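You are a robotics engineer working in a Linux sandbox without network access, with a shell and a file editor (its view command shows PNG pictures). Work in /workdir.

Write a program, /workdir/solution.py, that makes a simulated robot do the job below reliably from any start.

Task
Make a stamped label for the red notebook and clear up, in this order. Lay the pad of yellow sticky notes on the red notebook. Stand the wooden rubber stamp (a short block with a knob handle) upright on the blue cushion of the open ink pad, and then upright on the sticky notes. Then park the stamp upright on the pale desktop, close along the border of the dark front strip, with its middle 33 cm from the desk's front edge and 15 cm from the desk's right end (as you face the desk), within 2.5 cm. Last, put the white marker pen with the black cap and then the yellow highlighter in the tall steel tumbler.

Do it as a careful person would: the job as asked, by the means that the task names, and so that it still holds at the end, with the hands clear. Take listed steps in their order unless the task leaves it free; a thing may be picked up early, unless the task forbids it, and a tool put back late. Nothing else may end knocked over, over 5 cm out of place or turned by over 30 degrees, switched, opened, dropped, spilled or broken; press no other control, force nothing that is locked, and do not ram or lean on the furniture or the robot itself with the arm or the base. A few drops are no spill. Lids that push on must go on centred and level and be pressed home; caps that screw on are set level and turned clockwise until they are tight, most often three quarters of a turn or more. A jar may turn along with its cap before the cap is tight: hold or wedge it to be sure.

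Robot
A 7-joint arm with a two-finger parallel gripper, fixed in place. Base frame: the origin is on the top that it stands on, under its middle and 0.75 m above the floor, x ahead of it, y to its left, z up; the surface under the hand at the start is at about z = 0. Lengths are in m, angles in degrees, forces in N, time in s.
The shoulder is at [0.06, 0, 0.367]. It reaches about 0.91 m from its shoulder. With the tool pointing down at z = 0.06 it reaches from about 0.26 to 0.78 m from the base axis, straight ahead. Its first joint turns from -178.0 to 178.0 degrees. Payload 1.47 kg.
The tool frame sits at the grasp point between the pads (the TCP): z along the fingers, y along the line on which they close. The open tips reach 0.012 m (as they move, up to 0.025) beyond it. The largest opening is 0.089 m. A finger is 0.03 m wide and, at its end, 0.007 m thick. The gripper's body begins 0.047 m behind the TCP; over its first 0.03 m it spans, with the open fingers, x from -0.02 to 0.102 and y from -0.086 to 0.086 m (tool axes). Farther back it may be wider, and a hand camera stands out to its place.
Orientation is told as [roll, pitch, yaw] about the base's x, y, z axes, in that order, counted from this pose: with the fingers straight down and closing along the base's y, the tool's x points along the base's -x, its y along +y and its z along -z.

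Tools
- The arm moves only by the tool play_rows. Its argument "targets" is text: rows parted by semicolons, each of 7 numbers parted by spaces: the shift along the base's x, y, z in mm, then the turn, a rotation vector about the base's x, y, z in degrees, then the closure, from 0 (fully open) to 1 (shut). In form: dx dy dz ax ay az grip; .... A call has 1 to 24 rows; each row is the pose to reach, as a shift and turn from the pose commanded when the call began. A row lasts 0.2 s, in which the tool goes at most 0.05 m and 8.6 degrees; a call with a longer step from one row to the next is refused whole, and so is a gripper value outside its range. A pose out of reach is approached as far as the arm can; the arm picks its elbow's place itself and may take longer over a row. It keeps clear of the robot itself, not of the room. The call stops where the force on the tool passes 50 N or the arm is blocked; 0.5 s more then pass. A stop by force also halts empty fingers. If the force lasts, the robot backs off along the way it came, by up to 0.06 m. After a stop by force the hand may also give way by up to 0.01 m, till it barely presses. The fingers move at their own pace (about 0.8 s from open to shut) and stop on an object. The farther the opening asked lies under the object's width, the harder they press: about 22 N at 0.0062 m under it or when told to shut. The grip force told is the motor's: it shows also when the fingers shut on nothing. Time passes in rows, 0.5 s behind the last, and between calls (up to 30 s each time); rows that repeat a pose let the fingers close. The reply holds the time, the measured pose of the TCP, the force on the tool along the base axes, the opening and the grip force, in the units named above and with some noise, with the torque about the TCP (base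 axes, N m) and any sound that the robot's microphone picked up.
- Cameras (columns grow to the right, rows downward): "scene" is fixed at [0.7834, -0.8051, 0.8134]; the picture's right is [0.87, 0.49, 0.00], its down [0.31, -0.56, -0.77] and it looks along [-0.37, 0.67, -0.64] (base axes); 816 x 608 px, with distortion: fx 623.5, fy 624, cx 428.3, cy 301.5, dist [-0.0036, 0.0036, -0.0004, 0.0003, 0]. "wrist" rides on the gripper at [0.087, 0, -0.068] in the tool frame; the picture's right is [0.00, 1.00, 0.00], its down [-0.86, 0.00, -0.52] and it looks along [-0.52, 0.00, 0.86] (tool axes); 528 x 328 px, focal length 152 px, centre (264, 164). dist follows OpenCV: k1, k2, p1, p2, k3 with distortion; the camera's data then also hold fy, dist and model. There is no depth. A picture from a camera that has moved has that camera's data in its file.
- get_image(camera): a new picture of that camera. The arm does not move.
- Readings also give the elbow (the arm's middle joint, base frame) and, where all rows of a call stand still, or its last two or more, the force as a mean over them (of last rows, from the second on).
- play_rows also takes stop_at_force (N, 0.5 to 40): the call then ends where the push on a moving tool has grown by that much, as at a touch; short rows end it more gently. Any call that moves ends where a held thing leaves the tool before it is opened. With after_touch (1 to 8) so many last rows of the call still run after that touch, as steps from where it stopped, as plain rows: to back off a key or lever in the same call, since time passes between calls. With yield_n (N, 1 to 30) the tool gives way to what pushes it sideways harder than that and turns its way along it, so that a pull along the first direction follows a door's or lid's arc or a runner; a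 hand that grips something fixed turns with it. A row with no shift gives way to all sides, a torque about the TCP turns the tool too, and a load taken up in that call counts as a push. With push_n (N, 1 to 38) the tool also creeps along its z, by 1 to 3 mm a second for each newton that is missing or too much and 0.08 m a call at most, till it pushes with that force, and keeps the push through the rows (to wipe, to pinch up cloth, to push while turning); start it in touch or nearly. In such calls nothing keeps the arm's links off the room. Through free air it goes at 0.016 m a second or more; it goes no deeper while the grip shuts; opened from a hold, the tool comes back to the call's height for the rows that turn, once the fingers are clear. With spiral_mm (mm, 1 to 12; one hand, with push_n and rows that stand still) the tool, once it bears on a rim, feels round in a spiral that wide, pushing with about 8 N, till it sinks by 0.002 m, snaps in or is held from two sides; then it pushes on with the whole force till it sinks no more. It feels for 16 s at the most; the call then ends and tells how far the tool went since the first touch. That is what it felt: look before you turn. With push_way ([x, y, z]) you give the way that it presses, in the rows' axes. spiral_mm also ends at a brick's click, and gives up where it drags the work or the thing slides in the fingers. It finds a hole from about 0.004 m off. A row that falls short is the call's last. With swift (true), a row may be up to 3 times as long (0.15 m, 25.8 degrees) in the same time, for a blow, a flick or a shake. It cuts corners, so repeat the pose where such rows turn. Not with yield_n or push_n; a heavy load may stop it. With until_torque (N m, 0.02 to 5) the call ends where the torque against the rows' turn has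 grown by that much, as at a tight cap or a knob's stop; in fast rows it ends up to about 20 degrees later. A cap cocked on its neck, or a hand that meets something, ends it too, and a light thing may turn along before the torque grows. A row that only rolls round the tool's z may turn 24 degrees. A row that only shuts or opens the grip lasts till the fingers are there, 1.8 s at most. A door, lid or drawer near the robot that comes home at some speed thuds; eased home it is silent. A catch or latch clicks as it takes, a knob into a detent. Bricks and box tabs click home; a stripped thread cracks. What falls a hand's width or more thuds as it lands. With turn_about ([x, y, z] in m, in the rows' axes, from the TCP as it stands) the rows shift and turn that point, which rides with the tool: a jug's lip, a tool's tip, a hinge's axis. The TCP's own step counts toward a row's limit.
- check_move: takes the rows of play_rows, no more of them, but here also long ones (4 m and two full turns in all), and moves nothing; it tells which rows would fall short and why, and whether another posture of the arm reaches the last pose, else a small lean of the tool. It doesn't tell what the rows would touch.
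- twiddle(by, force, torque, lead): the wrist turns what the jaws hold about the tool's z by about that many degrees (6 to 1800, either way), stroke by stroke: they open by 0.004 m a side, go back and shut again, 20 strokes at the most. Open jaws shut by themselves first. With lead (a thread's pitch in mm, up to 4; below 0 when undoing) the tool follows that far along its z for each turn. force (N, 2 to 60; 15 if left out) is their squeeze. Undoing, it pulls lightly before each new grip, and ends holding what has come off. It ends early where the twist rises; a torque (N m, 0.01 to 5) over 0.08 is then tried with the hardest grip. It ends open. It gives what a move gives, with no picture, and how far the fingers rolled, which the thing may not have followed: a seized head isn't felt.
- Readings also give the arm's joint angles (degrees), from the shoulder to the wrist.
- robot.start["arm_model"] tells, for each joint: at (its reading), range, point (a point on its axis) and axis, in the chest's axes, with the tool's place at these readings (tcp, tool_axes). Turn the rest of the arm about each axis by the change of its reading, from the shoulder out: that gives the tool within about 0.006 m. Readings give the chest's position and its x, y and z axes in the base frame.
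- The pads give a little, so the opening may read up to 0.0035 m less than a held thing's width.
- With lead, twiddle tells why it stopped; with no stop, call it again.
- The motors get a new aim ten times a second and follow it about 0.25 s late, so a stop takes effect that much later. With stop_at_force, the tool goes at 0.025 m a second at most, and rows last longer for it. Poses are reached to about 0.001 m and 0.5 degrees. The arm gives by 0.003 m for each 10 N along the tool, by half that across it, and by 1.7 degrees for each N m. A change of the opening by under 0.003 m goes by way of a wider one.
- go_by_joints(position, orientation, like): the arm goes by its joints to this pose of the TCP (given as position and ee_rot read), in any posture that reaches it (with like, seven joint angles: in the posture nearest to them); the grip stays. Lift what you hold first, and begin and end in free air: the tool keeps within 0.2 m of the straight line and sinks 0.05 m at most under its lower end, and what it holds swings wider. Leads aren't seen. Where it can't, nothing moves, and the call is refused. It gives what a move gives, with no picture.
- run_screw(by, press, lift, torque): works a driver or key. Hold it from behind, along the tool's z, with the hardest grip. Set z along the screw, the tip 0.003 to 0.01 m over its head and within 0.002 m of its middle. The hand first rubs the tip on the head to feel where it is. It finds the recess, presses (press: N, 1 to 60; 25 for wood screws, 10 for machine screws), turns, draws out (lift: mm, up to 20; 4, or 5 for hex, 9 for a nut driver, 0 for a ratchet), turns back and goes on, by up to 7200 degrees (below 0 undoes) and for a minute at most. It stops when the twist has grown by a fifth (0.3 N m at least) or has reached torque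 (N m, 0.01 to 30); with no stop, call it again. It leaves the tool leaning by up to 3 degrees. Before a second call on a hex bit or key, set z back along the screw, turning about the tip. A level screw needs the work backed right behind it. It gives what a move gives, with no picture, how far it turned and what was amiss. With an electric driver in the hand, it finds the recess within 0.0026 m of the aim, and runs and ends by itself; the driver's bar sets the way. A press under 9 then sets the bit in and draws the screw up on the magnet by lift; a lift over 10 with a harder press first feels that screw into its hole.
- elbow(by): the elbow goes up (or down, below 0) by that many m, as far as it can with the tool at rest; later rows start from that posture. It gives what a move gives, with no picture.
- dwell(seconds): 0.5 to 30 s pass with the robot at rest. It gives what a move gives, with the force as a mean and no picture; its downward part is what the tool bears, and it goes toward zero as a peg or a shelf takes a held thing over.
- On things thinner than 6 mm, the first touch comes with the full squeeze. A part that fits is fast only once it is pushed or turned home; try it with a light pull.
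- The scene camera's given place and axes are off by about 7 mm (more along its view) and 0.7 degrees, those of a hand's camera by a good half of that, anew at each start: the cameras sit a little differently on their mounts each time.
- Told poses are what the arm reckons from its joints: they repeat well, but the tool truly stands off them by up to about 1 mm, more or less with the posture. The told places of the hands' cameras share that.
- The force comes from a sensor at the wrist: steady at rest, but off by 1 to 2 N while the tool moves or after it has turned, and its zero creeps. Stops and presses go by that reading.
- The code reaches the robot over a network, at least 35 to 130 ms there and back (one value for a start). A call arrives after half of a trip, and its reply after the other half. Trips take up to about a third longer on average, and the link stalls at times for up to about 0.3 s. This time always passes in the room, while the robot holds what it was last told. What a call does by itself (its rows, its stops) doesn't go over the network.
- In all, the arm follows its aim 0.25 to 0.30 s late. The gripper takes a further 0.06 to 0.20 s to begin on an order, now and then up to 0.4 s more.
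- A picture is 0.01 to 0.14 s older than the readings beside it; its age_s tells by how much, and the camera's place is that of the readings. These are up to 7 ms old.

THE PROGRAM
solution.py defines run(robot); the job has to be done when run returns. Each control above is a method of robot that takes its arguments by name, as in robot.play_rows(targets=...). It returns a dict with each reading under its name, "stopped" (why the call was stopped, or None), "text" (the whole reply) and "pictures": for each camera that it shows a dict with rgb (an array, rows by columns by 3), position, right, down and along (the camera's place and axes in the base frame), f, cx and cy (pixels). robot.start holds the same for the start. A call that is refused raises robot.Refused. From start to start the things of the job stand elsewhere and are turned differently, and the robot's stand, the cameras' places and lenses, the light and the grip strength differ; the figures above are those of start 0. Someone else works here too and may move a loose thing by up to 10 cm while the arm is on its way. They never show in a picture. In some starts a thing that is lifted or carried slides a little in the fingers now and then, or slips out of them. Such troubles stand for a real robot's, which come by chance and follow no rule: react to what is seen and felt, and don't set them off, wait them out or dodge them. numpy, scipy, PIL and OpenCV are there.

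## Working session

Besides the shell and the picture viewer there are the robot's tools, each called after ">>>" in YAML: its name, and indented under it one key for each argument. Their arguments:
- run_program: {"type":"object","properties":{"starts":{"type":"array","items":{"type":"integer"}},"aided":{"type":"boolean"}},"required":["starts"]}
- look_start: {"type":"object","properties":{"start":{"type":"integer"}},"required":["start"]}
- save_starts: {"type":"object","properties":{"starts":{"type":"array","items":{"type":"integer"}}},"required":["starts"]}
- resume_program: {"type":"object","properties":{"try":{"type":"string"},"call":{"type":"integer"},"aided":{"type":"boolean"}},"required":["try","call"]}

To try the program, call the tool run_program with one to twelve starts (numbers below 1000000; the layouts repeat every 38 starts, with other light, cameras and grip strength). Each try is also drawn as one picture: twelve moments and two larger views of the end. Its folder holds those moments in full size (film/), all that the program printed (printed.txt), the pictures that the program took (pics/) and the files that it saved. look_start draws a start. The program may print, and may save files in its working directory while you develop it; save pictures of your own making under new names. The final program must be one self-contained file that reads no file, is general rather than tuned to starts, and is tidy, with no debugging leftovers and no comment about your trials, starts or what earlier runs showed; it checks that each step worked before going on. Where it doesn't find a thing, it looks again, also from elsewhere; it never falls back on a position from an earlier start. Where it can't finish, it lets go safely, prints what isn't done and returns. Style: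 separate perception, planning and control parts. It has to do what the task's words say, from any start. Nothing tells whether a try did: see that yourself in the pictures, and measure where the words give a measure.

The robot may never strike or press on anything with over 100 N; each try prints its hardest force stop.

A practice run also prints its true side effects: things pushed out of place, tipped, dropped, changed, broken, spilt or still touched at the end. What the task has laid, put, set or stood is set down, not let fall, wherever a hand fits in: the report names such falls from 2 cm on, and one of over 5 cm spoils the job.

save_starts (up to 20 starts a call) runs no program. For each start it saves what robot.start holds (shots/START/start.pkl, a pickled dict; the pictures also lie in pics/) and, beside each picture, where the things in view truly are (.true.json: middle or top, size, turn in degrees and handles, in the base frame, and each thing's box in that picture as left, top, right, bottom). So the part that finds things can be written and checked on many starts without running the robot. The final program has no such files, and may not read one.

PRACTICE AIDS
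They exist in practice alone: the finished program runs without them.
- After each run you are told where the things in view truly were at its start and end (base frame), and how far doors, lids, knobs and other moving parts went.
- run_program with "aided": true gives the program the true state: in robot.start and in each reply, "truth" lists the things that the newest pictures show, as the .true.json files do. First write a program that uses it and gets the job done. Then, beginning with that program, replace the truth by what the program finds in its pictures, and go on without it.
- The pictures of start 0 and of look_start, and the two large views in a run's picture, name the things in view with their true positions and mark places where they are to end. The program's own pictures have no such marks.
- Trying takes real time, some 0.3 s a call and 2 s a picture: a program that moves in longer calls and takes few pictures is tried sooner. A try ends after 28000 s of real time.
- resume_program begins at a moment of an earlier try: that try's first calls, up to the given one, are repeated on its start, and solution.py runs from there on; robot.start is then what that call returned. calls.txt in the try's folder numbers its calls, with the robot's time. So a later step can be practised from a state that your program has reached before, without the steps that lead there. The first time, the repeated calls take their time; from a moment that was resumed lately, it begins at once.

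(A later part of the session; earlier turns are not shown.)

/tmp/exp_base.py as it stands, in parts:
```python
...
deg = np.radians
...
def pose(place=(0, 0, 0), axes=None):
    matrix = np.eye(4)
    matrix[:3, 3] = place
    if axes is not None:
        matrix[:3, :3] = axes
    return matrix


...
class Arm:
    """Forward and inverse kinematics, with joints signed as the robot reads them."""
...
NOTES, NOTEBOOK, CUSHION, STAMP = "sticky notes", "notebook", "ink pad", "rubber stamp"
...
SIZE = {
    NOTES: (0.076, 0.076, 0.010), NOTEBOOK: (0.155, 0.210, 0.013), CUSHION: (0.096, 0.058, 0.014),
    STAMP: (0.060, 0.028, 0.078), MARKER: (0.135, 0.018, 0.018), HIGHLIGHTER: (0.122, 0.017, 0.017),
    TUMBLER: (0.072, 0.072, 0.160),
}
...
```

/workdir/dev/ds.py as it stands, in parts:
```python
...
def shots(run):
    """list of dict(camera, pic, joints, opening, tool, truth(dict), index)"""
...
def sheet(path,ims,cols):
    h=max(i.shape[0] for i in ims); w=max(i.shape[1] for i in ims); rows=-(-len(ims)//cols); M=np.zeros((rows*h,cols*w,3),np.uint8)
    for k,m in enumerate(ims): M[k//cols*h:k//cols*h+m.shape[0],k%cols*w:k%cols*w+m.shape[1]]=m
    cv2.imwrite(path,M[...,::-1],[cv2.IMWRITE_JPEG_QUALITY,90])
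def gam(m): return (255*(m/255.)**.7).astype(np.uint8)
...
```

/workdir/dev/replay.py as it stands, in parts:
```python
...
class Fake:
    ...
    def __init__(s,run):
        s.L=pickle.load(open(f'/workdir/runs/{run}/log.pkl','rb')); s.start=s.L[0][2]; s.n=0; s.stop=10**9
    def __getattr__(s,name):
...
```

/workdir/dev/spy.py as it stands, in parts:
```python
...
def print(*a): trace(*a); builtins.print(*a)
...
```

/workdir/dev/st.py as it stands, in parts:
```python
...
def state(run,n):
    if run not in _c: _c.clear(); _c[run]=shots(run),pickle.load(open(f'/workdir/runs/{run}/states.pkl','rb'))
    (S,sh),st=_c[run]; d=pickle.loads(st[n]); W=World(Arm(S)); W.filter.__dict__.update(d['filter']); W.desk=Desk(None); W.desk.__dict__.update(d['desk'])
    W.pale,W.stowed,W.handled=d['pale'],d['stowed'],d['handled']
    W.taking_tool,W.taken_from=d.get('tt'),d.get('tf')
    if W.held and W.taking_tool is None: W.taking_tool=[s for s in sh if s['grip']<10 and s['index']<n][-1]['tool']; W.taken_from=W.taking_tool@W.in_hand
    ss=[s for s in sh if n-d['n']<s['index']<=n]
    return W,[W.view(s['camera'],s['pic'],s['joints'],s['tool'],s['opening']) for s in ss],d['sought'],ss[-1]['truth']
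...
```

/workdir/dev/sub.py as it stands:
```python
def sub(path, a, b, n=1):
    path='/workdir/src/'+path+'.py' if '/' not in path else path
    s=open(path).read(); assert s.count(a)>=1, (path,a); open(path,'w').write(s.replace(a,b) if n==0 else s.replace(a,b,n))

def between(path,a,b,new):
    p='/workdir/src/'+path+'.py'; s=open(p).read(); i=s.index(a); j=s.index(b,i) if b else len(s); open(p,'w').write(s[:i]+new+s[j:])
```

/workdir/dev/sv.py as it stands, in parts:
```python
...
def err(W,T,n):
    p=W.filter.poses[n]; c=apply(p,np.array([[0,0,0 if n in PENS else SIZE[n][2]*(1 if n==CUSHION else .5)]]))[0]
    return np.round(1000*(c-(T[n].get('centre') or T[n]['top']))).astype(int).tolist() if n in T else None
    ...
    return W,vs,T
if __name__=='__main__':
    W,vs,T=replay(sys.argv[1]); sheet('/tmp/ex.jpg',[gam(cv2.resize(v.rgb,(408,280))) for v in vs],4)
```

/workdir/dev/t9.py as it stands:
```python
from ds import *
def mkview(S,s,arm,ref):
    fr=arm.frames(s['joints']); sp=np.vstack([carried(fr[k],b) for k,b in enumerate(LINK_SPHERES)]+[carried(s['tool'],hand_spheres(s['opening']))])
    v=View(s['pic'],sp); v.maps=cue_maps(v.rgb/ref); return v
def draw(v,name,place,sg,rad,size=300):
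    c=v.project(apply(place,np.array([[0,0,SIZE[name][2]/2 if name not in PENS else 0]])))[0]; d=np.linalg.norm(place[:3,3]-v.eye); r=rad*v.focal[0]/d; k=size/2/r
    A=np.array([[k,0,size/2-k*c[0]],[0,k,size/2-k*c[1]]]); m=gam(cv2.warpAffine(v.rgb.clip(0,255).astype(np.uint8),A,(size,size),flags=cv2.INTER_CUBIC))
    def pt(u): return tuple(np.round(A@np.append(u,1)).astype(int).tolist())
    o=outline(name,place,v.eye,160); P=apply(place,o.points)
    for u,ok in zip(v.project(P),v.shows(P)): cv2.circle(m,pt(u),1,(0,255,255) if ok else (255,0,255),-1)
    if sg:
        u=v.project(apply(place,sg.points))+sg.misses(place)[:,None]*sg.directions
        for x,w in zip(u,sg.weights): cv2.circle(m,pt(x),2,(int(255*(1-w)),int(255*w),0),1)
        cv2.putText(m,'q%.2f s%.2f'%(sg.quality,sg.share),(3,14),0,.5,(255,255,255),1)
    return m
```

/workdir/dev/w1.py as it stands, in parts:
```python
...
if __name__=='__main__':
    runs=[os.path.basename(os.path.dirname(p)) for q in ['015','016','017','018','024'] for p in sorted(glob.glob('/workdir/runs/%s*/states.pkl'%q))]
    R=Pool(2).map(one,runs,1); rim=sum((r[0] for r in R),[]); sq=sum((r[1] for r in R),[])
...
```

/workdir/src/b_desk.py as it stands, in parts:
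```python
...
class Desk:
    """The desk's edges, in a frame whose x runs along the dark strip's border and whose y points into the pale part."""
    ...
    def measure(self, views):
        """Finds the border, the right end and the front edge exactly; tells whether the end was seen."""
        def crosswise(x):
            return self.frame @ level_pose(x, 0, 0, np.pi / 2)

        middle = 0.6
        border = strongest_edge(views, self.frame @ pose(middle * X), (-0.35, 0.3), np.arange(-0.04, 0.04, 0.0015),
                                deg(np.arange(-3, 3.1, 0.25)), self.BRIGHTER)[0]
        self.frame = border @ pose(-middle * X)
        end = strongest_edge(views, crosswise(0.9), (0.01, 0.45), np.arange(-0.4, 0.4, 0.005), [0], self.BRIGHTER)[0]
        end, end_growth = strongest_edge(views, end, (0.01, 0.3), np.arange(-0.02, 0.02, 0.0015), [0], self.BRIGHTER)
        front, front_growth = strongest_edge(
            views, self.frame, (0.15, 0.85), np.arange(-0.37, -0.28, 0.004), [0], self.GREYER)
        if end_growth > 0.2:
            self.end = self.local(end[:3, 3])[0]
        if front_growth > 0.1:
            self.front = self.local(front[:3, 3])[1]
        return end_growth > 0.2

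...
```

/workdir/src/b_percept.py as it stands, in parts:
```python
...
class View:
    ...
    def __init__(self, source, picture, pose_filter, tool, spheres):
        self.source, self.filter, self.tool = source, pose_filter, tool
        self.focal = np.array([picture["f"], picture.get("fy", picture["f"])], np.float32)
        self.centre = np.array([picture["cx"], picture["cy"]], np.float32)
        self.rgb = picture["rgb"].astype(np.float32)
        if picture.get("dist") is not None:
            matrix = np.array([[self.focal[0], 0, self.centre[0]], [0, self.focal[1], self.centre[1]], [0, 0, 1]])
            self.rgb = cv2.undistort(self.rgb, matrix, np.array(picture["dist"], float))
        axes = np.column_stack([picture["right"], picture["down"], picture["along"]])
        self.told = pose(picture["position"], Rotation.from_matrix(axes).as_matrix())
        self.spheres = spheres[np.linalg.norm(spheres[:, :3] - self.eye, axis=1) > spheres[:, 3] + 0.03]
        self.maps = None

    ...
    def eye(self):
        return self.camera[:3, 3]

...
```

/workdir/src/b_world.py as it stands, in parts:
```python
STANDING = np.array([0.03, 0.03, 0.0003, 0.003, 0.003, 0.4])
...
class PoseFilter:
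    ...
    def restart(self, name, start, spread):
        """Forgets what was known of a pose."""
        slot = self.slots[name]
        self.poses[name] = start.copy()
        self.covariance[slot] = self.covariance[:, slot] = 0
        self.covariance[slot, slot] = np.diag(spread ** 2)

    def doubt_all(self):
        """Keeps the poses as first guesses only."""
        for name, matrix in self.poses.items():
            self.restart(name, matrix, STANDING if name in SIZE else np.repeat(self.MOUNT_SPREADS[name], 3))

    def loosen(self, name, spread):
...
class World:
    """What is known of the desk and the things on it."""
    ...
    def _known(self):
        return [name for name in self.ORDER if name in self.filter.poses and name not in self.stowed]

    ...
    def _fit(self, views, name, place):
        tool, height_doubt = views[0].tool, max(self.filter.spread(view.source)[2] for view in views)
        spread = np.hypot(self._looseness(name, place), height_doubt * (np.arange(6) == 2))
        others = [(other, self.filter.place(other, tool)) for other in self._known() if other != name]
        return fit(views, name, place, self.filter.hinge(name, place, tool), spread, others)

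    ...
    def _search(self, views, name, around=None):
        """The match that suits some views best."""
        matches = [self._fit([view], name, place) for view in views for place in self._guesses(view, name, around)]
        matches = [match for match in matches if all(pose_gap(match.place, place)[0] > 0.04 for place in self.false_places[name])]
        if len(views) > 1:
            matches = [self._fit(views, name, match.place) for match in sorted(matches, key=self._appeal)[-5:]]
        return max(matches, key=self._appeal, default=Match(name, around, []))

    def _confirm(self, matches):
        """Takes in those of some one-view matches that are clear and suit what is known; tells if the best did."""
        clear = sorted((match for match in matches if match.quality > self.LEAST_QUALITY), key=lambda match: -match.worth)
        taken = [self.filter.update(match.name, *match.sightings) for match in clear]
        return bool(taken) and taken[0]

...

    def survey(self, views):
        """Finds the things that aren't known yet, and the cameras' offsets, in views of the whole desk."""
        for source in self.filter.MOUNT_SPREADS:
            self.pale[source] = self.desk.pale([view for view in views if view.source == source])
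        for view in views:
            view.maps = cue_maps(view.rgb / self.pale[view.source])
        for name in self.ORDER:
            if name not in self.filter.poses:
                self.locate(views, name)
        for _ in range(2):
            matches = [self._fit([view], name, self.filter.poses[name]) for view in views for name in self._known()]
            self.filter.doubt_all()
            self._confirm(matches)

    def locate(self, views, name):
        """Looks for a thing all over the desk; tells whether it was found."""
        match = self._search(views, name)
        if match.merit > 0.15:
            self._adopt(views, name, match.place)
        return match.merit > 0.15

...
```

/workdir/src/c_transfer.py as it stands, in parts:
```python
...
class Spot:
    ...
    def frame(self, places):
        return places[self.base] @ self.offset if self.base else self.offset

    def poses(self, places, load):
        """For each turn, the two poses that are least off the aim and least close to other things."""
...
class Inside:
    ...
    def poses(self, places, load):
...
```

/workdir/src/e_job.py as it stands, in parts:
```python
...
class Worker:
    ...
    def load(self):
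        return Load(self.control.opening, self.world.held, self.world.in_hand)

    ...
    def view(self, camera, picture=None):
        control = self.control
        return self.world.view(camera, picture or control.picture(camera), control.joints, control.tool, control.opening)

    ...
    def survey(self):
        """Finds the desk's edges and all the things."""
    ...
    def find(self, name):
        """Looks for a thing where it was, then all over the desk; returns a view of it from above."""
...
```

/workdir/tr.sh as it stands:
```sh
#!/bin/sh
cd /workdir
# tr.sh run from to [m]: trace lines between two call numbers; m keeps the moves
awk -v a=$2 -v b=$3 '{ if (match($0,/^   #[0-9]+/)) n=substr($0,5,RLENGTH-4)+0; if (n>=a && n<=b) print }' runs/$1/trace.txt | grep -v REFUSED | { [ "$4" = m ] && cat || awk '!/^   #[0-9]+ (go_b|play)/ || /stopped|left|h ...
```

```bash
cd /workdir/dev; export OMP_NUM_THREADS=1 OPENBLAS_NUM_THREADS=1; nproc; ls ../runs | tr '\n' ' '; cat > sv2.py <<'EOF'
"""Survey stress test: sv2.py SCALE prefixes... ; adds camera errors of SCALE times the usual ones"""
from sv import *
from multiprocessing import Pool
def bend(p,d):
    M=pose(p['position'],np.column_stack([p['right'],p['down'],p['along']]))@d; q=dict(p)
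    q['position'],q['right'],q['down'],q['along']=M[:3,3],M[:3,0],M[:3,1],M[:3,2]; return q
def one(a):
    run,scale=a; rng=np.random.default_rng(int(run.split('start')[1])+int(run[:3]))
    D={c:pose(scale*k*rng.normal(0,1,3)*(.005,.005,.009),Rotation.from_rotvec(scale*k*rng.normal(0,.009,3)).as_matrix()) for c,k in(('scene',1),('wrist',.3))}
    S,sh=shots(run); W=World(Arm(S)); L=pickle.load(open(f'/workdir/runs/{run}/log.pkl','rb'))
    first=[s for s in sh if s['index']<=10]
    vs=[W.view(s['camera'],bend(s['pic'],D[s['camera']]),s['joints'],s['tool'],s['opening']) for s in first]; T=first[-1]['truth']
    t=time.process_time(); W.desk=Desk.find(vs[:2]) or Desk.find(vs[:4]); 
    if not W.desk: return run+' no desk'
    W.survey(vs); W.desk.measure([v for v in vs if v.source=='wrist']); d=W.desk
    E={n:err(W,T,n) if n in W.filter.poses else None for n in W.ORDER}
    e=[np.hypot(*x[:2]) for x in E.values() if x]
    # raw scene error on the desk
    v=[v for v in vs if v.source=='scene'][0]; P=np.array([.55,0,0]); r=v.told[:3,:3]@(np.linalg.inv(v.camera)@np.append(P,1))[:3]; raw=v.told[:3,3]-r*v.told[2,3]/r[2]-P
    return '%-13s n%d raw %3.0f med %4.1f max %4.1f %s border %.3f front %.3f end %.3f %s %.0fs'%(run,len(vs),1000*np.linalg.norm(raw),np.median(e),max(e),'BAD' if max(e)>9 else '   ',d.frame[:3,3]@d.frame[:3,1],d.front,d.end+d.frame[:3,3]@d.frame[:3,0],[n[:4] for n in E if n not in W.filter.poses] or '',time.process_time()-t)
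if __name__=='__main__':
    runs=[os.path.basename(os.path.dirname(p)) for q in sys.argv[2:] for p in sorted(glob.glob('/workdir/runs/%s*/states.pkl'%q))]
    for o in Pool(2).imap(one,[(r,float(sys.argv[1])) for r in runs]): print(o,flush=True)
EOF
timeout 560 python3 sv2.py 1.5 025 024
```

```text
1
002_start1 004_start0 005_start0 006_start0 007_start0 008_start0 009_start0 010_start1 010_start2 010_start3 010_start6 011_start10 011_start12 011_start13 011_start19 011_start34 011_start4 011_start5 011_start7 012_start18 012_start38 013_start14 014_start10 014_start13 014_start19 014_start22 014_start35 014_start37 015_start10 015_start19 015_start22 015_start35 015_start37 015_start6 016_start10 016_start19 016_start8 017_start11 017_start15 017_start19 018_start76 018_start77 018_start78 018_start79 018_start80 018_start81 018_start83 018_start88 018_start89 019_start78 020_start78 021_start78 022_start78 023_start78 024_start100 024_start101 024_start90 024_start92 024_start93 024_start94 024_start96 024_start97 024_start99 025_start102 025_start103 025_start104 025_start105 025_start106 025_start107 025_start108 025_start109 025_start110 025_start112 025_start99 025_start102  n8 raw  46 med  2.2 max  4.5     border -0.076 front -0.322 end 0.952  36s
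025_start103  n8 raw  45 med  1.0 max  2.8     border -0.075 front -0.322 end 0.950  35s
025_start104  n8 raw  16 med  2.2 max  5.1     border -0.076 front -0.322 end 0.950  33s
025_start105  n8 raw  23 med  1.0 max  6.1     border -0.075 front -0.322 end 0.951  34s
025_start106  n7 raw  42 med  1.4 max  4.1     border -0.074 front -0.322 end 0.900  32s
025_start107  n8 raw  25 med  1.4 max  5.0     border -0.077 front -0.322 end 1.002  34s
025_start108  n8 raw  31 med  2.2 max  4.1     border -0.065 front -0.322 end 0.898  33s
025_start109  n8 raw  17 med  2.0 max  2.8     border -0.077 front -0.318 end 0.950  33s
025_start110  n8 raw  25 med 39.8 max 42.8 BAD border -0.089 front -0.322 end 1.033  35s
025_start112  n8 raw  44 med 54.0 max 57.1 BAD border -0.083 front -0.318 end 0.937 ['stic'] 33s
025_start99   n8 raw  21 med  4.5 max 10.0 BAD border -0.076 front -0.322 end 0.950  35s
024_start100  n8 raw  21 med  1.4 max  4.5     border -0.074 front -0.318 end 0.950  34s
024_start101  n8 raw  29 med  1.4 max  2.2     border -0.075 front -0.322 end 0.948  37s
024_start90   n8 raw  39 med  1.4 max  2.8     border -0.077 front -0.322 end 0.950  39s
024_start92   n8 raw  11 med  1.0 max  2.2     border -0.078 front -0.322 end 0.950  36s
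024_start93   n8 raw  64 med  1.0 max  5.1     border -0.076 front -0.322 end 0.950  36s
024_start94   n8 raw  40 med  2.0 max  4.1     border -0.077 front -0.318 end 0.899  38s
024_start96   n8 raw  38 med  3.2 max  3.6     border -0.077 front -0.322 end 0.950  38s
024_start97   n8 raw  10 med  3.0 max  4.1     border -0.076 front -0.318 end 0.898  38s
024_start99   n8 raw  26 med  1.0 max  2.8     border -0.078 front -0.322 end 0.951  40s
```

```bash
cd /workdir/dev; export OMP_NUM_THREADS=1 OPENBLAS_NUM_THREADS=1; cp -r ../src ../old/src_v2; python3 - <<'EOF'
from sub import *
sub('b_world','''        """Keeps the poses as first guesses only."""
        for name, matrix in self.poses.items():
            self.restart(name, matrix, STANDING if name in SIZE else np.repeat(self.MOUNT_SPREADS[name], 3))
''','''        """Goes back to the cameras' told poses, and keeps the things' poses as first guesses only."""
        for name, matrix in self.poses.items():
            if name in SIZE:
                self.restart(name, matrix, np.hypot(STANDING, 0.08 * (np.arange(6) < 2)))
            else:
                self.restart(name, np.eye(4), np.repeat(self.MOUNT_SPREADS[name], 3))
''')
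sub('b_world','key=lambda match: -match.worth)','key=lambda match: -match.merit)')
sub('b_world','''        for name in self.ORDER:
            if name not in self.filter.poses:
                self.locate(views, name)
        for _ in range(2):
            matches = [self._fit([view], name, self.filter.poses[name]) for view in views for name in self._known()]
            self.filter.doubt_all()
            self._confirm(matches)
''','''        matches = []
        for name in self.ORDER:
            if name in self.filter.poses or self.locate(views, name):
                matches += [self._search([view], name, self.filter.poses[name]) for view in views]
                self._calibrate(matches)
        self._calibrate([self._fit([view], name, self.filter.poses[name]) for view in views for name in self._known()])
''')
sub('b_world','''    def survey(self, views):''','''    def _calibrate(self, matches):
        """Works out the cameras' offsets and the things' poses anew from some one-view matches."""
        self.filter.doubt_all()
        self._confirm(matches)

    def survey(self, views):''')
sub('b_desk','np.arange(-0.04, 0.04, 0.0015),\n                                deg(np.arange(-3, 3.1, 0.25))','np.arange(-0.07, 0.07, 0.0015),\n                                deg(np.arange(-4, 4.1, 0.25))')
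EOF
timeout 575 python3 sv2.py 1.5 025 024
```

```text
025_start102  n8 raw  46 med  2.0 max  4.1     border -0.076 front -0.322 end 0.952  43s
025_start103  n8 raw  44 med  1.0 max  2.8     border -0.073 front -0.322 end 0.950  44s
025_start104  n8 raw  17 med  2.2 max  5.0     border -0.076 front -0.322 end 0.950  46s
025_start105  n8 raw  23 med  2.0 max  6.1     border -0.073 front -0.322 end 0.950  47s
025_start106  n7 raw  42 med  1.0 max  4.1     border -0.074 front -0.322 end 0.900  40s
025_start107  n8 raw  25 med  1.0 max  5.0     border -0.077 front -0.322 end 1.002  45s
025_start108  n8 raw  31 med  2.0 max  3.2     border -0.075 front -0.322 end 0.899  42s
025_start109  n8 raw  17 med  2.2 max  3.0     border -0.077 front -0.318 end 0.949  40s
025_start110  n8 raw  50 med  1.4 max  3.6     border -0.076 front -0.322 end 0.999  43s
025_start112  n8 raw  32 med  2.8 max  4.5     border -0.077 front -0.318 end 0.949  39s
025_start99   n8 raw  25 med  0.0 max  2.8     border -0.076 front -0.318 end 0.950  43s
024_start100  n8 raw  20 med  1.4 max  4.5     border -0.074 front -0.330 end 0.950  43s
024_start101  n8 raw  29 med  1.0 max  3.6     border -0.075 front -0.322 end 0.948  45s
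024_start90   n8 raw  39 med  1.4 max  2.2     border -0.077 front -0.322 end 0.950  47s
024_start92   n8 raw  11 med  1.0 max  2.0     border -0.078 front -0.322 end 0.950  43s
024_start93   n8 raw  65 med  2.0 max  3.6     border -0.076 front -0.322 end 0.950  46s
024_start94   n8 raw  40 med  2.0 max  3.6     border -0.077 front -0.318 end 0.899  41s
024_start96   n8 raw  38 med  3.2 max  3.6     border -0.078 front -0.322 end 0.950  40s
024_start97   n8 raw  11 med  3.2 max  4.1     border -0.076 front -0.318 end 0.898  41s
024_start99   n8 raw  26 med  0.0 max  2.8     border -0.078 front -0.322 end 0.951  41s
```

```bash
cd /workdir/dev; export OMP_NUM_THREADS=1 OPENBLAS_NUM_THREADS=1; (python3 sv2.py 2.5 018 017 016 015 025 > /tmp/sv_25.txt 2>&1 &) ; cd ..; ./tr.sh 025_start106 36 135
```

```text
#36 look w 0.3s rubber e[1,1,1] y179/0 t0/0
grasp rubber stamp
#39 look w 0.3s rubber e[1,1,0] y180/0 t0/0
#42 look w 0.5s rubber e[1,1,2] y-179/0 t9/1
bring 
#43 go_b t92.4 p[697,118,132] F[-0.3,-0.2,-0.1] g0.0/13 q[14,50,-2,74,-7,58,101] dq1 the held thing left the tool; the commanded pose is now the  
Trouble: the rubber stamp slipped out of the fingers.
withdraw 
find rubber stamp
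adopt rubber stamp e[2,2,6] y-19/55 t104/94
#47 look w 0.9s rubber e[2,2,6] y-19/55 t104/94
#49 look ws 1.3s rubber e[2,2,7] y-15/55 t105/94
adopt rubber stamp e[0,1,-8] y56/55 t93/94
#51 look w 0.5s rubber e[0,1,-8] y56/55 t93/94
#53 look ws 1.3s rubber e[0,-1,-3] y56/55 t93/94
approach rubber stamp
adopt rubber stamp e[8,41,2] y-16/55 t112/94
#56 look w 1.1s rubber e[8,40,2] y-16/55 t112/94
approach rubber stamp
adopt rubber stamp e[2,0,3] y55/55 t87/94
#59 look w 1.2s rubber e[2,0,3] y55/55 t87/94
approach rubber stamp
#62 look w 0.8s rubber e[3,1,4] y57/55 t90/94
grasp rubber stamp
#65 look w 1.1s rubber e[3,1,5] y56/55 t90/94
#68 look w 0.4s rubber e[2,0,5] y57/55 t88/94
bring 
#72 look ws 1.5s ink pa e[0,3,0] y170/170 t1/None | rubber e[-1,-6,-4] y-10/-8 t12/7
Trouble: there is no way to put down the rubber stamp.
withdraw 
put_back 
bring 
bring 
adopt rubber stamp e[2,0,1] y71/71 t80/83
#78 look ws 0.9s rubber e[2,0,1] y71/71 t80/83
#81 play t158.4 p[269,-134,42] F[0.1,0.1,0.5] g27.1/23 q[-4,49,-44,172,-45,-64,24] stopped in row 12
let_go 
find rubber stamp
#85 look w 0.6s rubber e[1,0,0] y69/69 t90/90
approach rubber stamp
#89 look w 1.1s rubber e[1,1,1] y69/69 t90/90
grasp rubber stamp
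#92 look w 0.9s rubber e[1,1,1] y69/69 t90/90
#95 look w 0.4s rubber UNSEEN e[7,-4,21] y69/90 t90/27
bring 
#104 look ws 1.5s ink pa e[1,4,1] y170/170 t1/None | rubber UNSEEN e[-9,-15,-27] y-11/-35 t1/111
let_go 
adopt rubber stamp e[-7,-8,0] y103/-16 t106/76
#110 look w 1.2s rubber e[-7,-8,0] y103/-16 t106/76
Trouble: the rubber stamp isn't where it should be.
withdraw 
find rubber stamp
adopt rubber stamp e[2,8,1] y165/-16 t101/76
#114 look w 0.7s rubber e[2,8,1] y165/-16 t101/76
#116 look ws 1.0s rubber e[3,10,-4] y164/-16 t102/76
adopt rubber stamp e[0,4,1] y165/-16 t90/76
#118 look w 0.7s rubber e[0,4,1] y165/-16 t90/76
approach rubber stamp
#121 look w 1.1s rubber e[1,5,-4] y165/-16 t87/76
grasp rubber stamp
MOVED ink pad [0.697 0.111 0.014] 170.0 -> [0.699 0.115 0.014] 169.0
#123 play t231.8 p[713,120,40] F[-0.3,0.2,0.4] g52.3/0 q[-1,61,1,81,66,48,-126] stopped in row 4
find rubber stamp
#126 look w 0.8s rubber e[1,4,-3] y164/-16 t86/76
approach rubber stamp
#128 look w 0.9s rubber e[1,4,-3] y164/-16 t86/76
grasp rubber stamp
#131 look w 1.3s rubber e[1,3,-1] y164/-16 t85/76
#134 look w 0.3s rubber e[0,2,-1] y164/-17 t83/76
bring 
```

```bash
cd /workdir; cat src/c_transfer.py
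```

```text
GROUND_GAP = 0.0013


def pinch(spot, azimuth, tilt, flip, width, depth):
    """Tool pose whose fingers, tilted along a low thing, reach a depth below a spot on it."""
    corner = np.clip(tilt / deg(25), -1, 1) * FINGER_HALF_WIDTH
    ahead = fingertip(width) * np.sin(tilt) - corner * np.cos(tilt)
    drop = fingertip(width) * np.cos(tilt) + FINGER_HALF_WIDTH * abs(np.sin(tilt))
    return tool_pose(spot - ahead * heading(azimuth) + (drop - depth) * Z, azimuth, tilt, flip)


def lying_frame(origin, axis):
    """Frame whose x runs along an axis and whose y is level."""
    across = unit(np.cross(Z, axis))
    return pose(origin, np.column_stack([axis, across, np.cross(axis, across)]))


def notes_grips(place):
    for azimuth, tilt, back in itertools.product(
            deg([0, 90, 180, 270]), deg([-12, 0, 12, 24, 34, 42, 50, 56]), (0, 0.014, 0.026)):
        tool = pinch(-back * heading(azimuth), azimuth, tilt, 0, HELD_WIDTH[NOTES], -GROUND_GAP)
        yield place @ tool, 0.6 * abs(tilt) + 25 * back + 2000 * back ** 2


def standing_grips(place):
    knob = apply(place, KNOB_HEIGHT * Z[None])[0]
    for azimuth, tilt, deep in itertools.product(deg(np.arange(0, 360, 15)), deg([0, 15, 30, 45, 58]), (0.006, 0.016)):
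        yield tool_pose(knob, azimuth, tilt) @ pose(-deep * Z), 0.5 * tilt + 100 * (deep - 0.006)


def clear_of(spheres, openings, found):
    """Those of some grips whose hand keeps off some spheres as it closes."""
    hand = np.vstack([hand_spheres(opening) for opening in openings])
    return [(tool, cost) for tool, cost in found if mutual_gap(carried(tool, hand), spheres) > -0.002]


def knob_grips(place, opening):
    """Grips on a fallen stamp's knob."""
    knob, width = apply(place, KNOB_HEIGHT * Z[None])[0], HELD_WIDTH[STAMP]
    found = [(pinch(knob, bearing(-place[:3, 2]) + skew, tilt, flip, width, depth),
              abs(tilt - deg(45)) + 2 * abs(skew) + 300 * (0.012 - depth))
             for skew, tilt, flip, depth in itertools.product(
                 deg([0, -20, 20]), deg([-20, 0, 20, 32, 45, 58]), (0, np.pi), (0.012, 0.008))]
    return clear_of(carried(place, thing_spheres(STAMP)[:-2]), (opening, width), found)


def block_grips(place, axis, opening):
    """Grips on a fallen stamp's block, across one of its axes."""
    half, found = np.divide(BLOCK, 2), []
    top = apply(place, half[2] * Z[None])[0] + np.abs(place[2, :3]) @ half * Z
    for side, skew, tilt, back, depth in itertools.product(
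            deg([90, -90]), deg([0, -18, 18]), deg([0, 20, 35, 48, 58]), (0, 0.75), (0.022, 0.012)):
        way = heading(bearing(place[:3, axis]) + side)
        spot = top - back * (np.abs(way @ place[:3, :3]) @ half) * way
        found.append((pinch(spot, bearing(way) + skew, tilt, 0, BLOCK[axis], depth),
                      tilt + 5 * abs(skew) + back + 100 * (0.022 - depth)))
    return clear_of(carried(place, thing_spheres(STAMP)[-2:]), (opening, BLOCK[axis]), found)


def pen_grips(name, place, opening, skews):
    """Grips near the ends; a skewed one swings the pen round as the fingers close."""
    length, width, _ = SIZE[name]
    for end, inset, tilt, flip, lean, skew in itertools.product(
            (1, -1), (0.012, 0.017, 0.04), deg([-20, 0, 15, 30, 38, 45, 55, 63]), (0, np.pi), deg([0, -12, 12]), skews):
        along = end * place[:3, 0]
        depth = width / 2 - GROUND_GAP - (opening / 2 + 0.003) * abs(np.sin(lean))
        frame = lying_frame(place[:3, 3] + (length / 2 - inset) * along, -along) @ turn(Z, skew) @ turn(X, lean)
        yield (frame @ pinch(np.zeros(3), 0.0, tilt, flip, width, depth),
               10 * abs(lean) + abs(tilt - deg(30)) + 0.4 * flip + 2 * (inset < 0.015) + 5 * abs(skew))


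def grips(name, place):
    """Ways of taking hold of a thing, the plainest first: the fingers' opening before and after, tool poses and costs."""
    opening, width = OPEN_WIDTH[name], HELD_WIDTH[name]
    if name in PENS:
        ways = [(opening, width, list(pen_grips(name, place, opening, deg(skews))))
                for opening, skews in ((opening, [0]), (0.042, [-14, 14]), (0.05, [-28, 28]), (0.06, [-40, 40]))]
    elif name == NOTES:
        ways = [(opening, width, list(notes_grips(place)))]
    elif place[2, 2] > np.cos(deg(40)):
        ways = [(opening, width, list(standing_grips(place)))]
    else:
        ways = [(0.052, width, knob_grips(place, 0.052))]
        ways += [(BLOCK[axis] + 0.028, BLOCK[axis], block_grips(place, axis, BLOCK[axis] + 0.028))
                 for axis in (1, 0, 2) if abs(place[2, axis]) < 0.4]
    return [(opening, width, *map(np.array, zip(*found))) for opening, width, found in ways if found]


def pressing_spots(name, place, out):
    """Points on a thing's top at which a fingertip can drag it."""
    length, width, height = SIZE[name]
    if name == NOTES:
        return [place[:3, 3] + height * Z - back * heading(out) for back in (0.012, 0.024)]
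    if name in PENS:
        return [place[:3, 3] + width / 2 * Z + part * length * place[:3, 0] for part in (-0.42, -0.25, 0.25, 0.42)]
    return [apply(place, BLOCK_HEIGHT / 2 * Z[None])[0] + width / 2 * Z] if abs(place[2, 1]) > 0.9 else []


@dataclass
class Spot:
    """Goal for a thing that is set down on another one (base) or on the desk (no base).

    It is aimed at the offset, or up to the slack beside it, and counts within the tolerance.
    Alignment is the cost of a turn away from the offset's, or from whole periods on.
    """
    base: str
    offset: np.ndarray
    slack: float
    tolerance: float
    period: float = np.pi
    alignment: float = 0.05

    @property
    def support(self):
        return self.base

    def frame(self, places):
        return places[self.base] @ self.offset if self.base else self.offset

    def poses(self, places, load):
        """For each turn, the two poses that are least off the aim and least close to other things."""
        frame, turns, swings = self.frame(places), deg(np.arange(0, 360, 10)), deg(np.arange(-180, 180, 45))
        shifts = np.vstack([np.zeros(3), self.slack * heading(bearing(-frame[:3, 3]) + swings)])
        poses = np.array([pose(frame[:3, 3]) @ turn(Z, angle) @ pose(axes=frame[:3, :3]) for angle in turns])
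        poses = np.array([shifted(poses, shift) for shift in shifts])
        others = [prism for name, place in places.items() if name not in (load.name, self.base)
                  for prism in thing_prisms(name, place)]
        costs = (np.append(0, 1 + 0.1 * np.abs(swings))[:, None]
                 + self.alignment * np.minimum((wrap(turns, self.period) / deg(20)) ** 2, 3)
                 + 4 * shortfall(least_gap(carried(poses, thing_spheres(load.name)), STAND + others), 0.006))
        fingers = carried(np.linalg.inv(load.in_hand), finger_spheres(load.opening))
        if self.base and (fingers[:, 2] - fingers[:, 3]).min() < -0.004:
            costs += np.inf
        best = np.argsort(costs, 0)[:2], np.arange(len(turns))
        return poses[best].reshape(-1, 4, 4), costs[best].ravel()

    def approaches(self, place):
        return [0.05 * Z, 0.025 * Z, 0.016 * Z]

    def holds(self, places, name):
        frame, place = self.frame(places), places[name]
        return np.linalg.norm((place - frame)[:2, 3]) < self.tolerance and place[2, 2] > np.cos(deg(12))


@dataclass
class Inside:
    """Goal for a pen: in the tumbler as deep as the fingers can follow, its ends off to one side."""
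    length: float
    side: float
    lower_offset: float
    upper_offset: float

    base, support = TUMBLER, None
    RIM_GAP = 0.006

    def poses(self, places, load):
        hand, way, length = np.linalg.inv(load.in_hand), heading(self.side), self.length
        stand = (pose(places[TUMBLER][:3, 3] + self.lower_offset * way + TUMBLER_FLOOR * Z)
                 @ turn(np.cross(Z, way), (self.upper_offset - self.lower_offset) / length) @ pose(length / 2 * Z))
        upright = turn(Y, -np.copysign(np.pi / 2, hand[0, 3]))
        poses = np.array([stand @ turn(Z, angle) @ upright for angle in deg(np.arange(0, 360, 15))])
        spheres = carried(poses @ hand, hand_spheres(load.loosened().opening))
        rises, wall = np.arange(0.03, 0.12, 0.003), thing_prisms(TUMBLER, places[TUMBLER])
        barred = np.array([least_gap(spheres + (0, 0, rise, 0), wall) < self.RIM_GAP for rise in rises])
        rise = np.where(barred, rises[:, None] + 0.003, rises[0]).max(0)
        return shifted(poses, rise[:, None] * Z), 20 * rise

    def depth(self, place):
        """How far the pen's lower end is below the rim."""
        return SIZE[TUMBLER][2] + self.length / 2 - place[2, 3]

    def approaches(self, place):
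        return [(self.depth(place) + gap) * Z - self.lower_offset * heading(self.side) for gap in (0.03, 0.015)]

    def takes(self, places, place):
        """Whether a pen at a place hangs into the tumbler."""
        lower_end = place[:3, 3] - np.copysign(self.length / 2, place[2, 0]) * place[:3, 0] - places[TUMBLER][:3, 3]
        return np.hypot(*lower_end[:2]) < SIZE[TUMBLER][0] / 2 + 0.005 and lower_end[2] < SIZE[TUMBLER][2] - 0.03


class TransferPlanner(Planner):
    """Chooses how to take a thing so that it can be put where it belongs, and from where to look."""

    GRIP_BATCH = 30

    def _station(self, tool, joints, entries, entry_load, exits, exit_load, prisms):
        entry = self.way_out(joints, entries, entry_load, prisms)
        leave = entry and self.way_out(joints, exits, exit_load, prisms)
        return leave and Station(entry_load.opening, exit_load.opening, tool, joints,
                                 shifted(tool, entry[0]), entry[1], shifted(tool, leave[0]), leave[1])

    def retreats(self, tool):
        back = -tool[:3, 2]
        return [0.07 * back, 0.07 * unit(back + Z), 0.06 * Z, 0.04 * back]

    def lifts(self, tool):
        away = heading(self.arm.outward(tool[:3, 3]))
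        back = unit(-tool[:3, 2] * (1, 1, 0))
        return [0.045 * Z, 0.025 * Z] + [0.02 * Z + reach * way for reach in (0.1, 0.05) for way in (back, away)]

    def _pick(self, load, opening, tool, joints):
        return self._station(tool, joints, self.retreats(tool), Load(opening), self.lifts(tool), load, self.obstacles(load.name))

    def _rate_goal(self, load, goal, now):
        poses, costs = goal.poses(self.world.places(), load)
        tools = poses @ np.linalg.inv(load.in_hand)
        joints, effort = self.rate(tools, load.loosened(), self.obstacles(load.name, goal.support))
        way = np.nan_to_num(np.linalg.norm((joints - now) * self.JOINT_WEIGHTS, axis=-1))
        return tools, joints, costs + effort + 0.3 * way

    def _put(self, load, goal, tool, joints):
        return self._station(tool, joints, goal.approaches(tool @ load.in_hand), load, self.retreats(tool),
                             Load(load.loosened().opening), self.obstacles(load.name, goal.support))

    def puts(self, load, goal, now, steady=False):
        """Stations for putting a held thing at its goal, best first; steady favours the tool's present turn."""
        tools, joints, costs = self._rate_goal(load, goal, now)
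        if steady:
            costs += 10 * Rotation.from_matrix(tools[:, :3, :3] @ self.arm.tool(now)[:3, :3].T).magnitude()
        return filter(None, (self._put(load, goal, tools[k], joints[k]) for k in cheapest(costs, 12)))

    def transfers(self, name, goal):
        """Stations for taking a thing and for putting it at its goal, with their cost; best first."""
        for way in grips(name, self.world.places()[name]):
            yield from self._transfers(name, goal, *way)

    def _transfers(self, name, goal, opening, width, tools, costs):
        joints, effort = self.rate(tools, Load(opening), self.obstacles(name))
        costs = costs + effort
        waiting, options = list(cheapest(costs, len(costs))), []
        while waiting or options:
            batch, waiting = waiting[:self.GRIP_BATCH], waiting[self.GRIP_BATCH:]
            for k in batch:
                load = Load(width, name, gripped(name, self.world.places()[name], tools[k], width)[0])
                ends, end_joints, end_costs = self._rate_goal(load, goal, joints[k])
                options += [(costs[k] + end_costs[j], k, load, ends[j], end_joints[j]) for j in cheapest(end_costs, 2)]
            options.sort(key=lambda option: option[0])
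            while options and (not waiting or options[0][0] < costs[waiting[0]] + 3):
                total, k, load, end, end_joints = options.pop(0)
                pick = self._pick(load, opening, tools[k], joints[k])
                put = pick and self._put(load, goal, end, end_joints)
                if put:
                    yield pick, put, total

    def _awkwardness(self, name, places):
        """How hard a thing is to get at in some poses: far out, near other things, under the stand or at an edge."""
        spheres, prisms = carried(places, thing_spheres(name)), self.obstacles(name)
        reach = np.linalg.norm((places[..., :3, 3] - self.arm.shoulder)[..., :2], axis=-1)
        return (8 * np.clip(reach - 0.5, 0, None) + 2 * shortfall(least_gap(spheres, prisms), 0.06)
                + 3 * shortfall(least_gap(spheres, [replace(STAND[0], bottom=0)]), 0.12)
                + 3 * shortfall(self.world.desk.inset(spheres[..., :3]).min(-1), 0.08))

    def asides(self, name, place):
        """Goals on a free part of the desk, for gripping a thing anew; a fallen stamp may be just turned round."""
        rest = resting_poses(name)[0][0]
        spots = np.vstack([self.arm.shoulder * (1, 1, 0) + reach * heading(deg(np.arange(0, 360, 5)))
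                           for reach in np.arange(0.3, 0.6, 0.03)])
        turned = np.array([[pose(spot) @ turn(Z, angle) @ rest for spot in spots] for angle in (0, np.pi / 2)])
        spot = spots[np.argmin(self._awkwardness(name, turned).sum(0) + np.linalg.norm(spots - place[:3, 3], axis=1))]
        goals = [Spot(None, pose(spot) @ rest, 0.02, 0.05, alignment=0)]
        if name == STAMP and place[2, 2] < 0.5:
            lying = resting_way(name, place)
            knob_inwards = turn(Z, self.arm.outward(spot) - bearing(-lying[:3, 2])) @ pose(axes=lying[:3, :3])
            goals.append(Spot(None, pose(spot + (lying[2, 3] + 0.005) * Z) @ knob_inwards, 0.02, 0.05, 2 * np.pi, 2.0))
        return goals

    def pulls(self, name):
        """Stations for drawing a lying thing into easier reach with the shut fingers on its top; best first."""
        place, prisms = self.world.places()[name], self.obstacles(name)
        out = self.arm.outward(place[:3, 3])
        shifts = 0.06 * heading(out + deg(np.arange(0, 360, 20)))
        tracks = np.array([[shifted(place, part * shift) for part in (0, 0.25, 0.5, 1)] for shift in shifts])
        gaps, gains = least_gap(carried(tracks, thing_spheres(name)), prisms), self._awkwardness(name, tracks)
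        free = gaps[:, 1:].min(1) > np.minimum(gaps[:, 0], 0.008)
        ways = cheapest(np.where(free & (gains[:, -1] < gains[:, 0] - 0.1), gains[:, -1], np.inf), 5)
        presses = [(pinch(spot, out + swing, tilt, 0, 0.0, 0.0), abs(tilt - deg(30)) + 0.3 * abs(swing))
                   for spot in pressing_spots(name, place, out) for swing in deg([0, -90, 90, 180])
                   for tilt in deg([0, 20, 30, 40, 50, 56, 62])]
        if not presses:
            return
        tools, costs = map(np.array, zip(*presses))
        joints, effort = self.rate(tools, Load(0.0), prisms)
        for way, k in itertools.product(ways, cheapest(costs + effort, 4)):
            station = self._station(tools[k], joints[k], self.retreats(tools[k]), Load(0.0), [shifts[way]], Load(0.0), prisms)
            if station:
                yield station

    def _free_postures(self, tools, costs, load):
        prisms = self.obstacles()
        joints, effort = self.rate(np.array(tools), load, prisms)
        return [joints[k] for k in cheapest(costs + effort, 30) if (self.gaps(joints[k], load, prisms) >= self.TRAVEL_GAPS).all()]

    def lookouts(self, place, load, height):
        """Postures, best first, in which the wrist camera looks down at a place from a height."""
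        out, tools, costs = self.arm.outward(place), [], []
        is_far = np.linalg.norm((place - self.arm.shoulder)[:2]) > 0.4
        for swing, tilt, back, rise in itertools.product(
                deg([0, -45, 45, -90, 90, 180]), deg([25, 0, 45]), (0, 0.07, 0.14), (0, 0.06, 0.14)):
            tool = tool_pose((0, 0, 0), out + swing, tilt)
            eye = place + (height + rise) * Z - back * heading(out if is_far else out + np.pi)
            tools.append(shifted(tool, eye - tool[:3, :3] @ WRIST_CAMERA))
            costs.append(0.3 * abs(swing) + abs(tilt - deg(25)) + 10 * back + 8 * rise)
        return self._free_postures(tools, costs, load)

    def overview(self, azimuth, reach, height, tilt, roll, load):
        """Postures for looking over a part of the desk."""
        foot = self.arm.shoulder * (1, 1, 0) + reach * heading(azimuth)
        rises = np.array([0, 0.05, 0.1])
        return self._free_postures([tool_pose(foot + (height + rise) * Z, azimuth, tilt, roll) for rise in rises], 20 * rises, load)
```

```bash
cd /workdir/dev; export OMP_NUM_THREADS=1 OPENBLAS_NUM_THREADS=1; cd ..; ./tr.sh 025_start106 86 111 m; cd dev; python3 - <<'EOF'
from st import *
ims=[]
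for n in (65,68,72,92,95,104):
    W,vs,sought,T=state('025_start106',n); v=vs[0]
    ims.append(gam(v.rgb[60:,100:430])); print(n,T[STAMP])
sheet('/tmp/ex.jpg',ims,3)
EOF
```

```text
#86 play t167.8 p[295,-193,194] F[0.2,0.7,-0.3] g52.3/0 q[-51,-11,-2,153,29,52,-134]  
#87 go_b t171.5 p[291,-150,91] F[0.5,2.1,0.0] g52.3/0 q[18,24,-66,153,-111,-24,-63] dq2  
#88 go_b t172.5 p[259,-126,98] F[0.4,2.5,0.1] g52.3/0 q[24,27,-71,154,-122,-30,-59] dq1  
#89 look w 1.1s rubber e[1,1,1] y69/69 t90/90
grasp rubber stamp
#90 play t174.6 p[259,-126,98] F[0.6,2.5,0.0] g52.3/0 q[24,27,-71,154,-122,-30,-59]  
#91 play t178.3 p[258,-126,28] F[-0.5,0.0,0.0] g52.3/0 q[-4,30,-42,161,-78,-20,-104]  
#92 look w 0.9s rubber e[1,1,1] y69/69 t90/90
#93 play t180.8 p[258,-126,28] F[-0.1,-0.2,0.2] g30.0/23 q[-4,30,-43,161,-78,-20,-104]  
#94 play t182.1 p[258,-126,73] F[-0.4,-0.2,-0.7] g30.5/0 q[9,25,-56,154,-117,-23,-64]  
#95 look w 0.4s rubber UNSEEN e[7,-4,21] y69/90 t90/27
bring 
#96 go_b t184.4 p[312,-179,74] F[-0.9,0.4,2.5] g29.5/23 q[7,24,-52,149,-109,-15,-66] dq2  
#97 go_b t185.8 p[358,-226,84] F[-0.4,-0.7,-0.8] g30.0/23 q[4,23,-46,146,-96,-5,-74] dq2  
#98 go_b t187.6 p[441,-321,149] F[0.1,-1.0,-0.8] g30.0/23 q[-1,21,-34,133,-66,20,-85] dq1  
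#99 go_b t189.4 p[468,-277,214] F[-0.2,-1.8,-0.4] g30.0/23 q[-9,18,-16,116,-24,55,-102] dq1  
#100 go_b t192.1 p[661,93,150] F[-0.9,-0.8,0.1] g30.0/23 q[-25,59,17,84,63,77,-118] dq0  
#101 go_b t193.1 p[696,104,179] F[-0.8,-0.9,0.3] g30.0/23 q[-26,64,20,80,73,80,-120] dq1  
#102 go_b t194.2 p[696,102,129] F[-0.6,-0.6,0.4] g30.0/23 q[-26,71,19,74,72,80,-122] dq0  
#104 look ws 1.5s ink pa e[1,4,1] y170/170 t1/None | rubber UNSEEN e[-9,-15,-27] y-11/-35 t1/111
#105 play t197.0 p[696,103,129] F[-0.9,-0.8,0.5] g30.0/23 q[-26,71,19,74,72,80,-122]  
#106 play t199.2 p[696,103,91] F[0.3,-0.1,-0.3] g30.0/23 q[-25,78,19,68,71,80,-123]  
#107 play t203.0 p[696,103,67] F[-0.2,0.3,-0.5] g30.0/23 q[-24,82,18,64,70,81,-123]  
let_go 
#108 play t204.3 p[696,103,67] F[-0.7,0.1,-0.1] g62.4/0 q[-24,82,18,63,70,81,-123]  
#109 play t205.7 p[683,34,68] F[-0.4,0.0,-0.3] g61.9/0 q[-29,83,16,60,66,87,-121]  
adopt rubber stamp e[-7,-8,0] y103/-16 t106/76
#110 look w 1.2s rubber e[-7,-8,0] y103/-16 t106/76
Trouble: the rubber stamp isn't where it should be.
withdraw 
#111 play t210.6 p[670,-35,69] F[0.1,0.1,0.0] g62.4/0 q[-34,87,14,52,63,94,-118]  
find rubber stamp
65 {'name': 'rubber stamp', 'centre': [0.665, 0.029, 0.021], 'size': [0.062, 0.03, 0.078], 'yaw': 55.0, 'tilt': 94, 'foot_top_z': [-0.001, 0.043]}
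68 {'name': 'rubber stamp', 'centre': [0.665, 0.029, 0.065], 'size': [0.062, 0.03, 0.078], 'yaw': 55.0, 'tilt': 94, 'foot_top_z': [0.044, 0.087]}
72 {'name': 'rubber stamp', 'centre': [0.698, 0.12, 0.106], 'size': [0.062, 0.03, 0.078], 'yaw': -8.0, 'tilt': 7, 'foot_top_z': [0.065, 0.147]}
92 {'name': 'rubber stamp', 'centre': [0.281, -0.136, 0.015], 'size': [0.062, 0.03, 0.078], 'yaw': 69.0, 'tilt': 90, 'foot_top_z': [0.0, 0.03]}
95 {'name': 'rubber stamp', 'centre': [0.275, -0.131, 0.04], 'size': [0.062, 0.03, 0.078], 'yaw': 90.0, 'tilt': 27, 'foot_top_z': [-0.001, 0.082]}
104 {'name': 'rubber stamp', 'centre': [0.707, 0.13, 0.131], 'size': [0.062, 0.03, 0.078], 'yaw': -35.0, 'tilt': 111, 'foot_top_z': [0.1, 0.162]}
```

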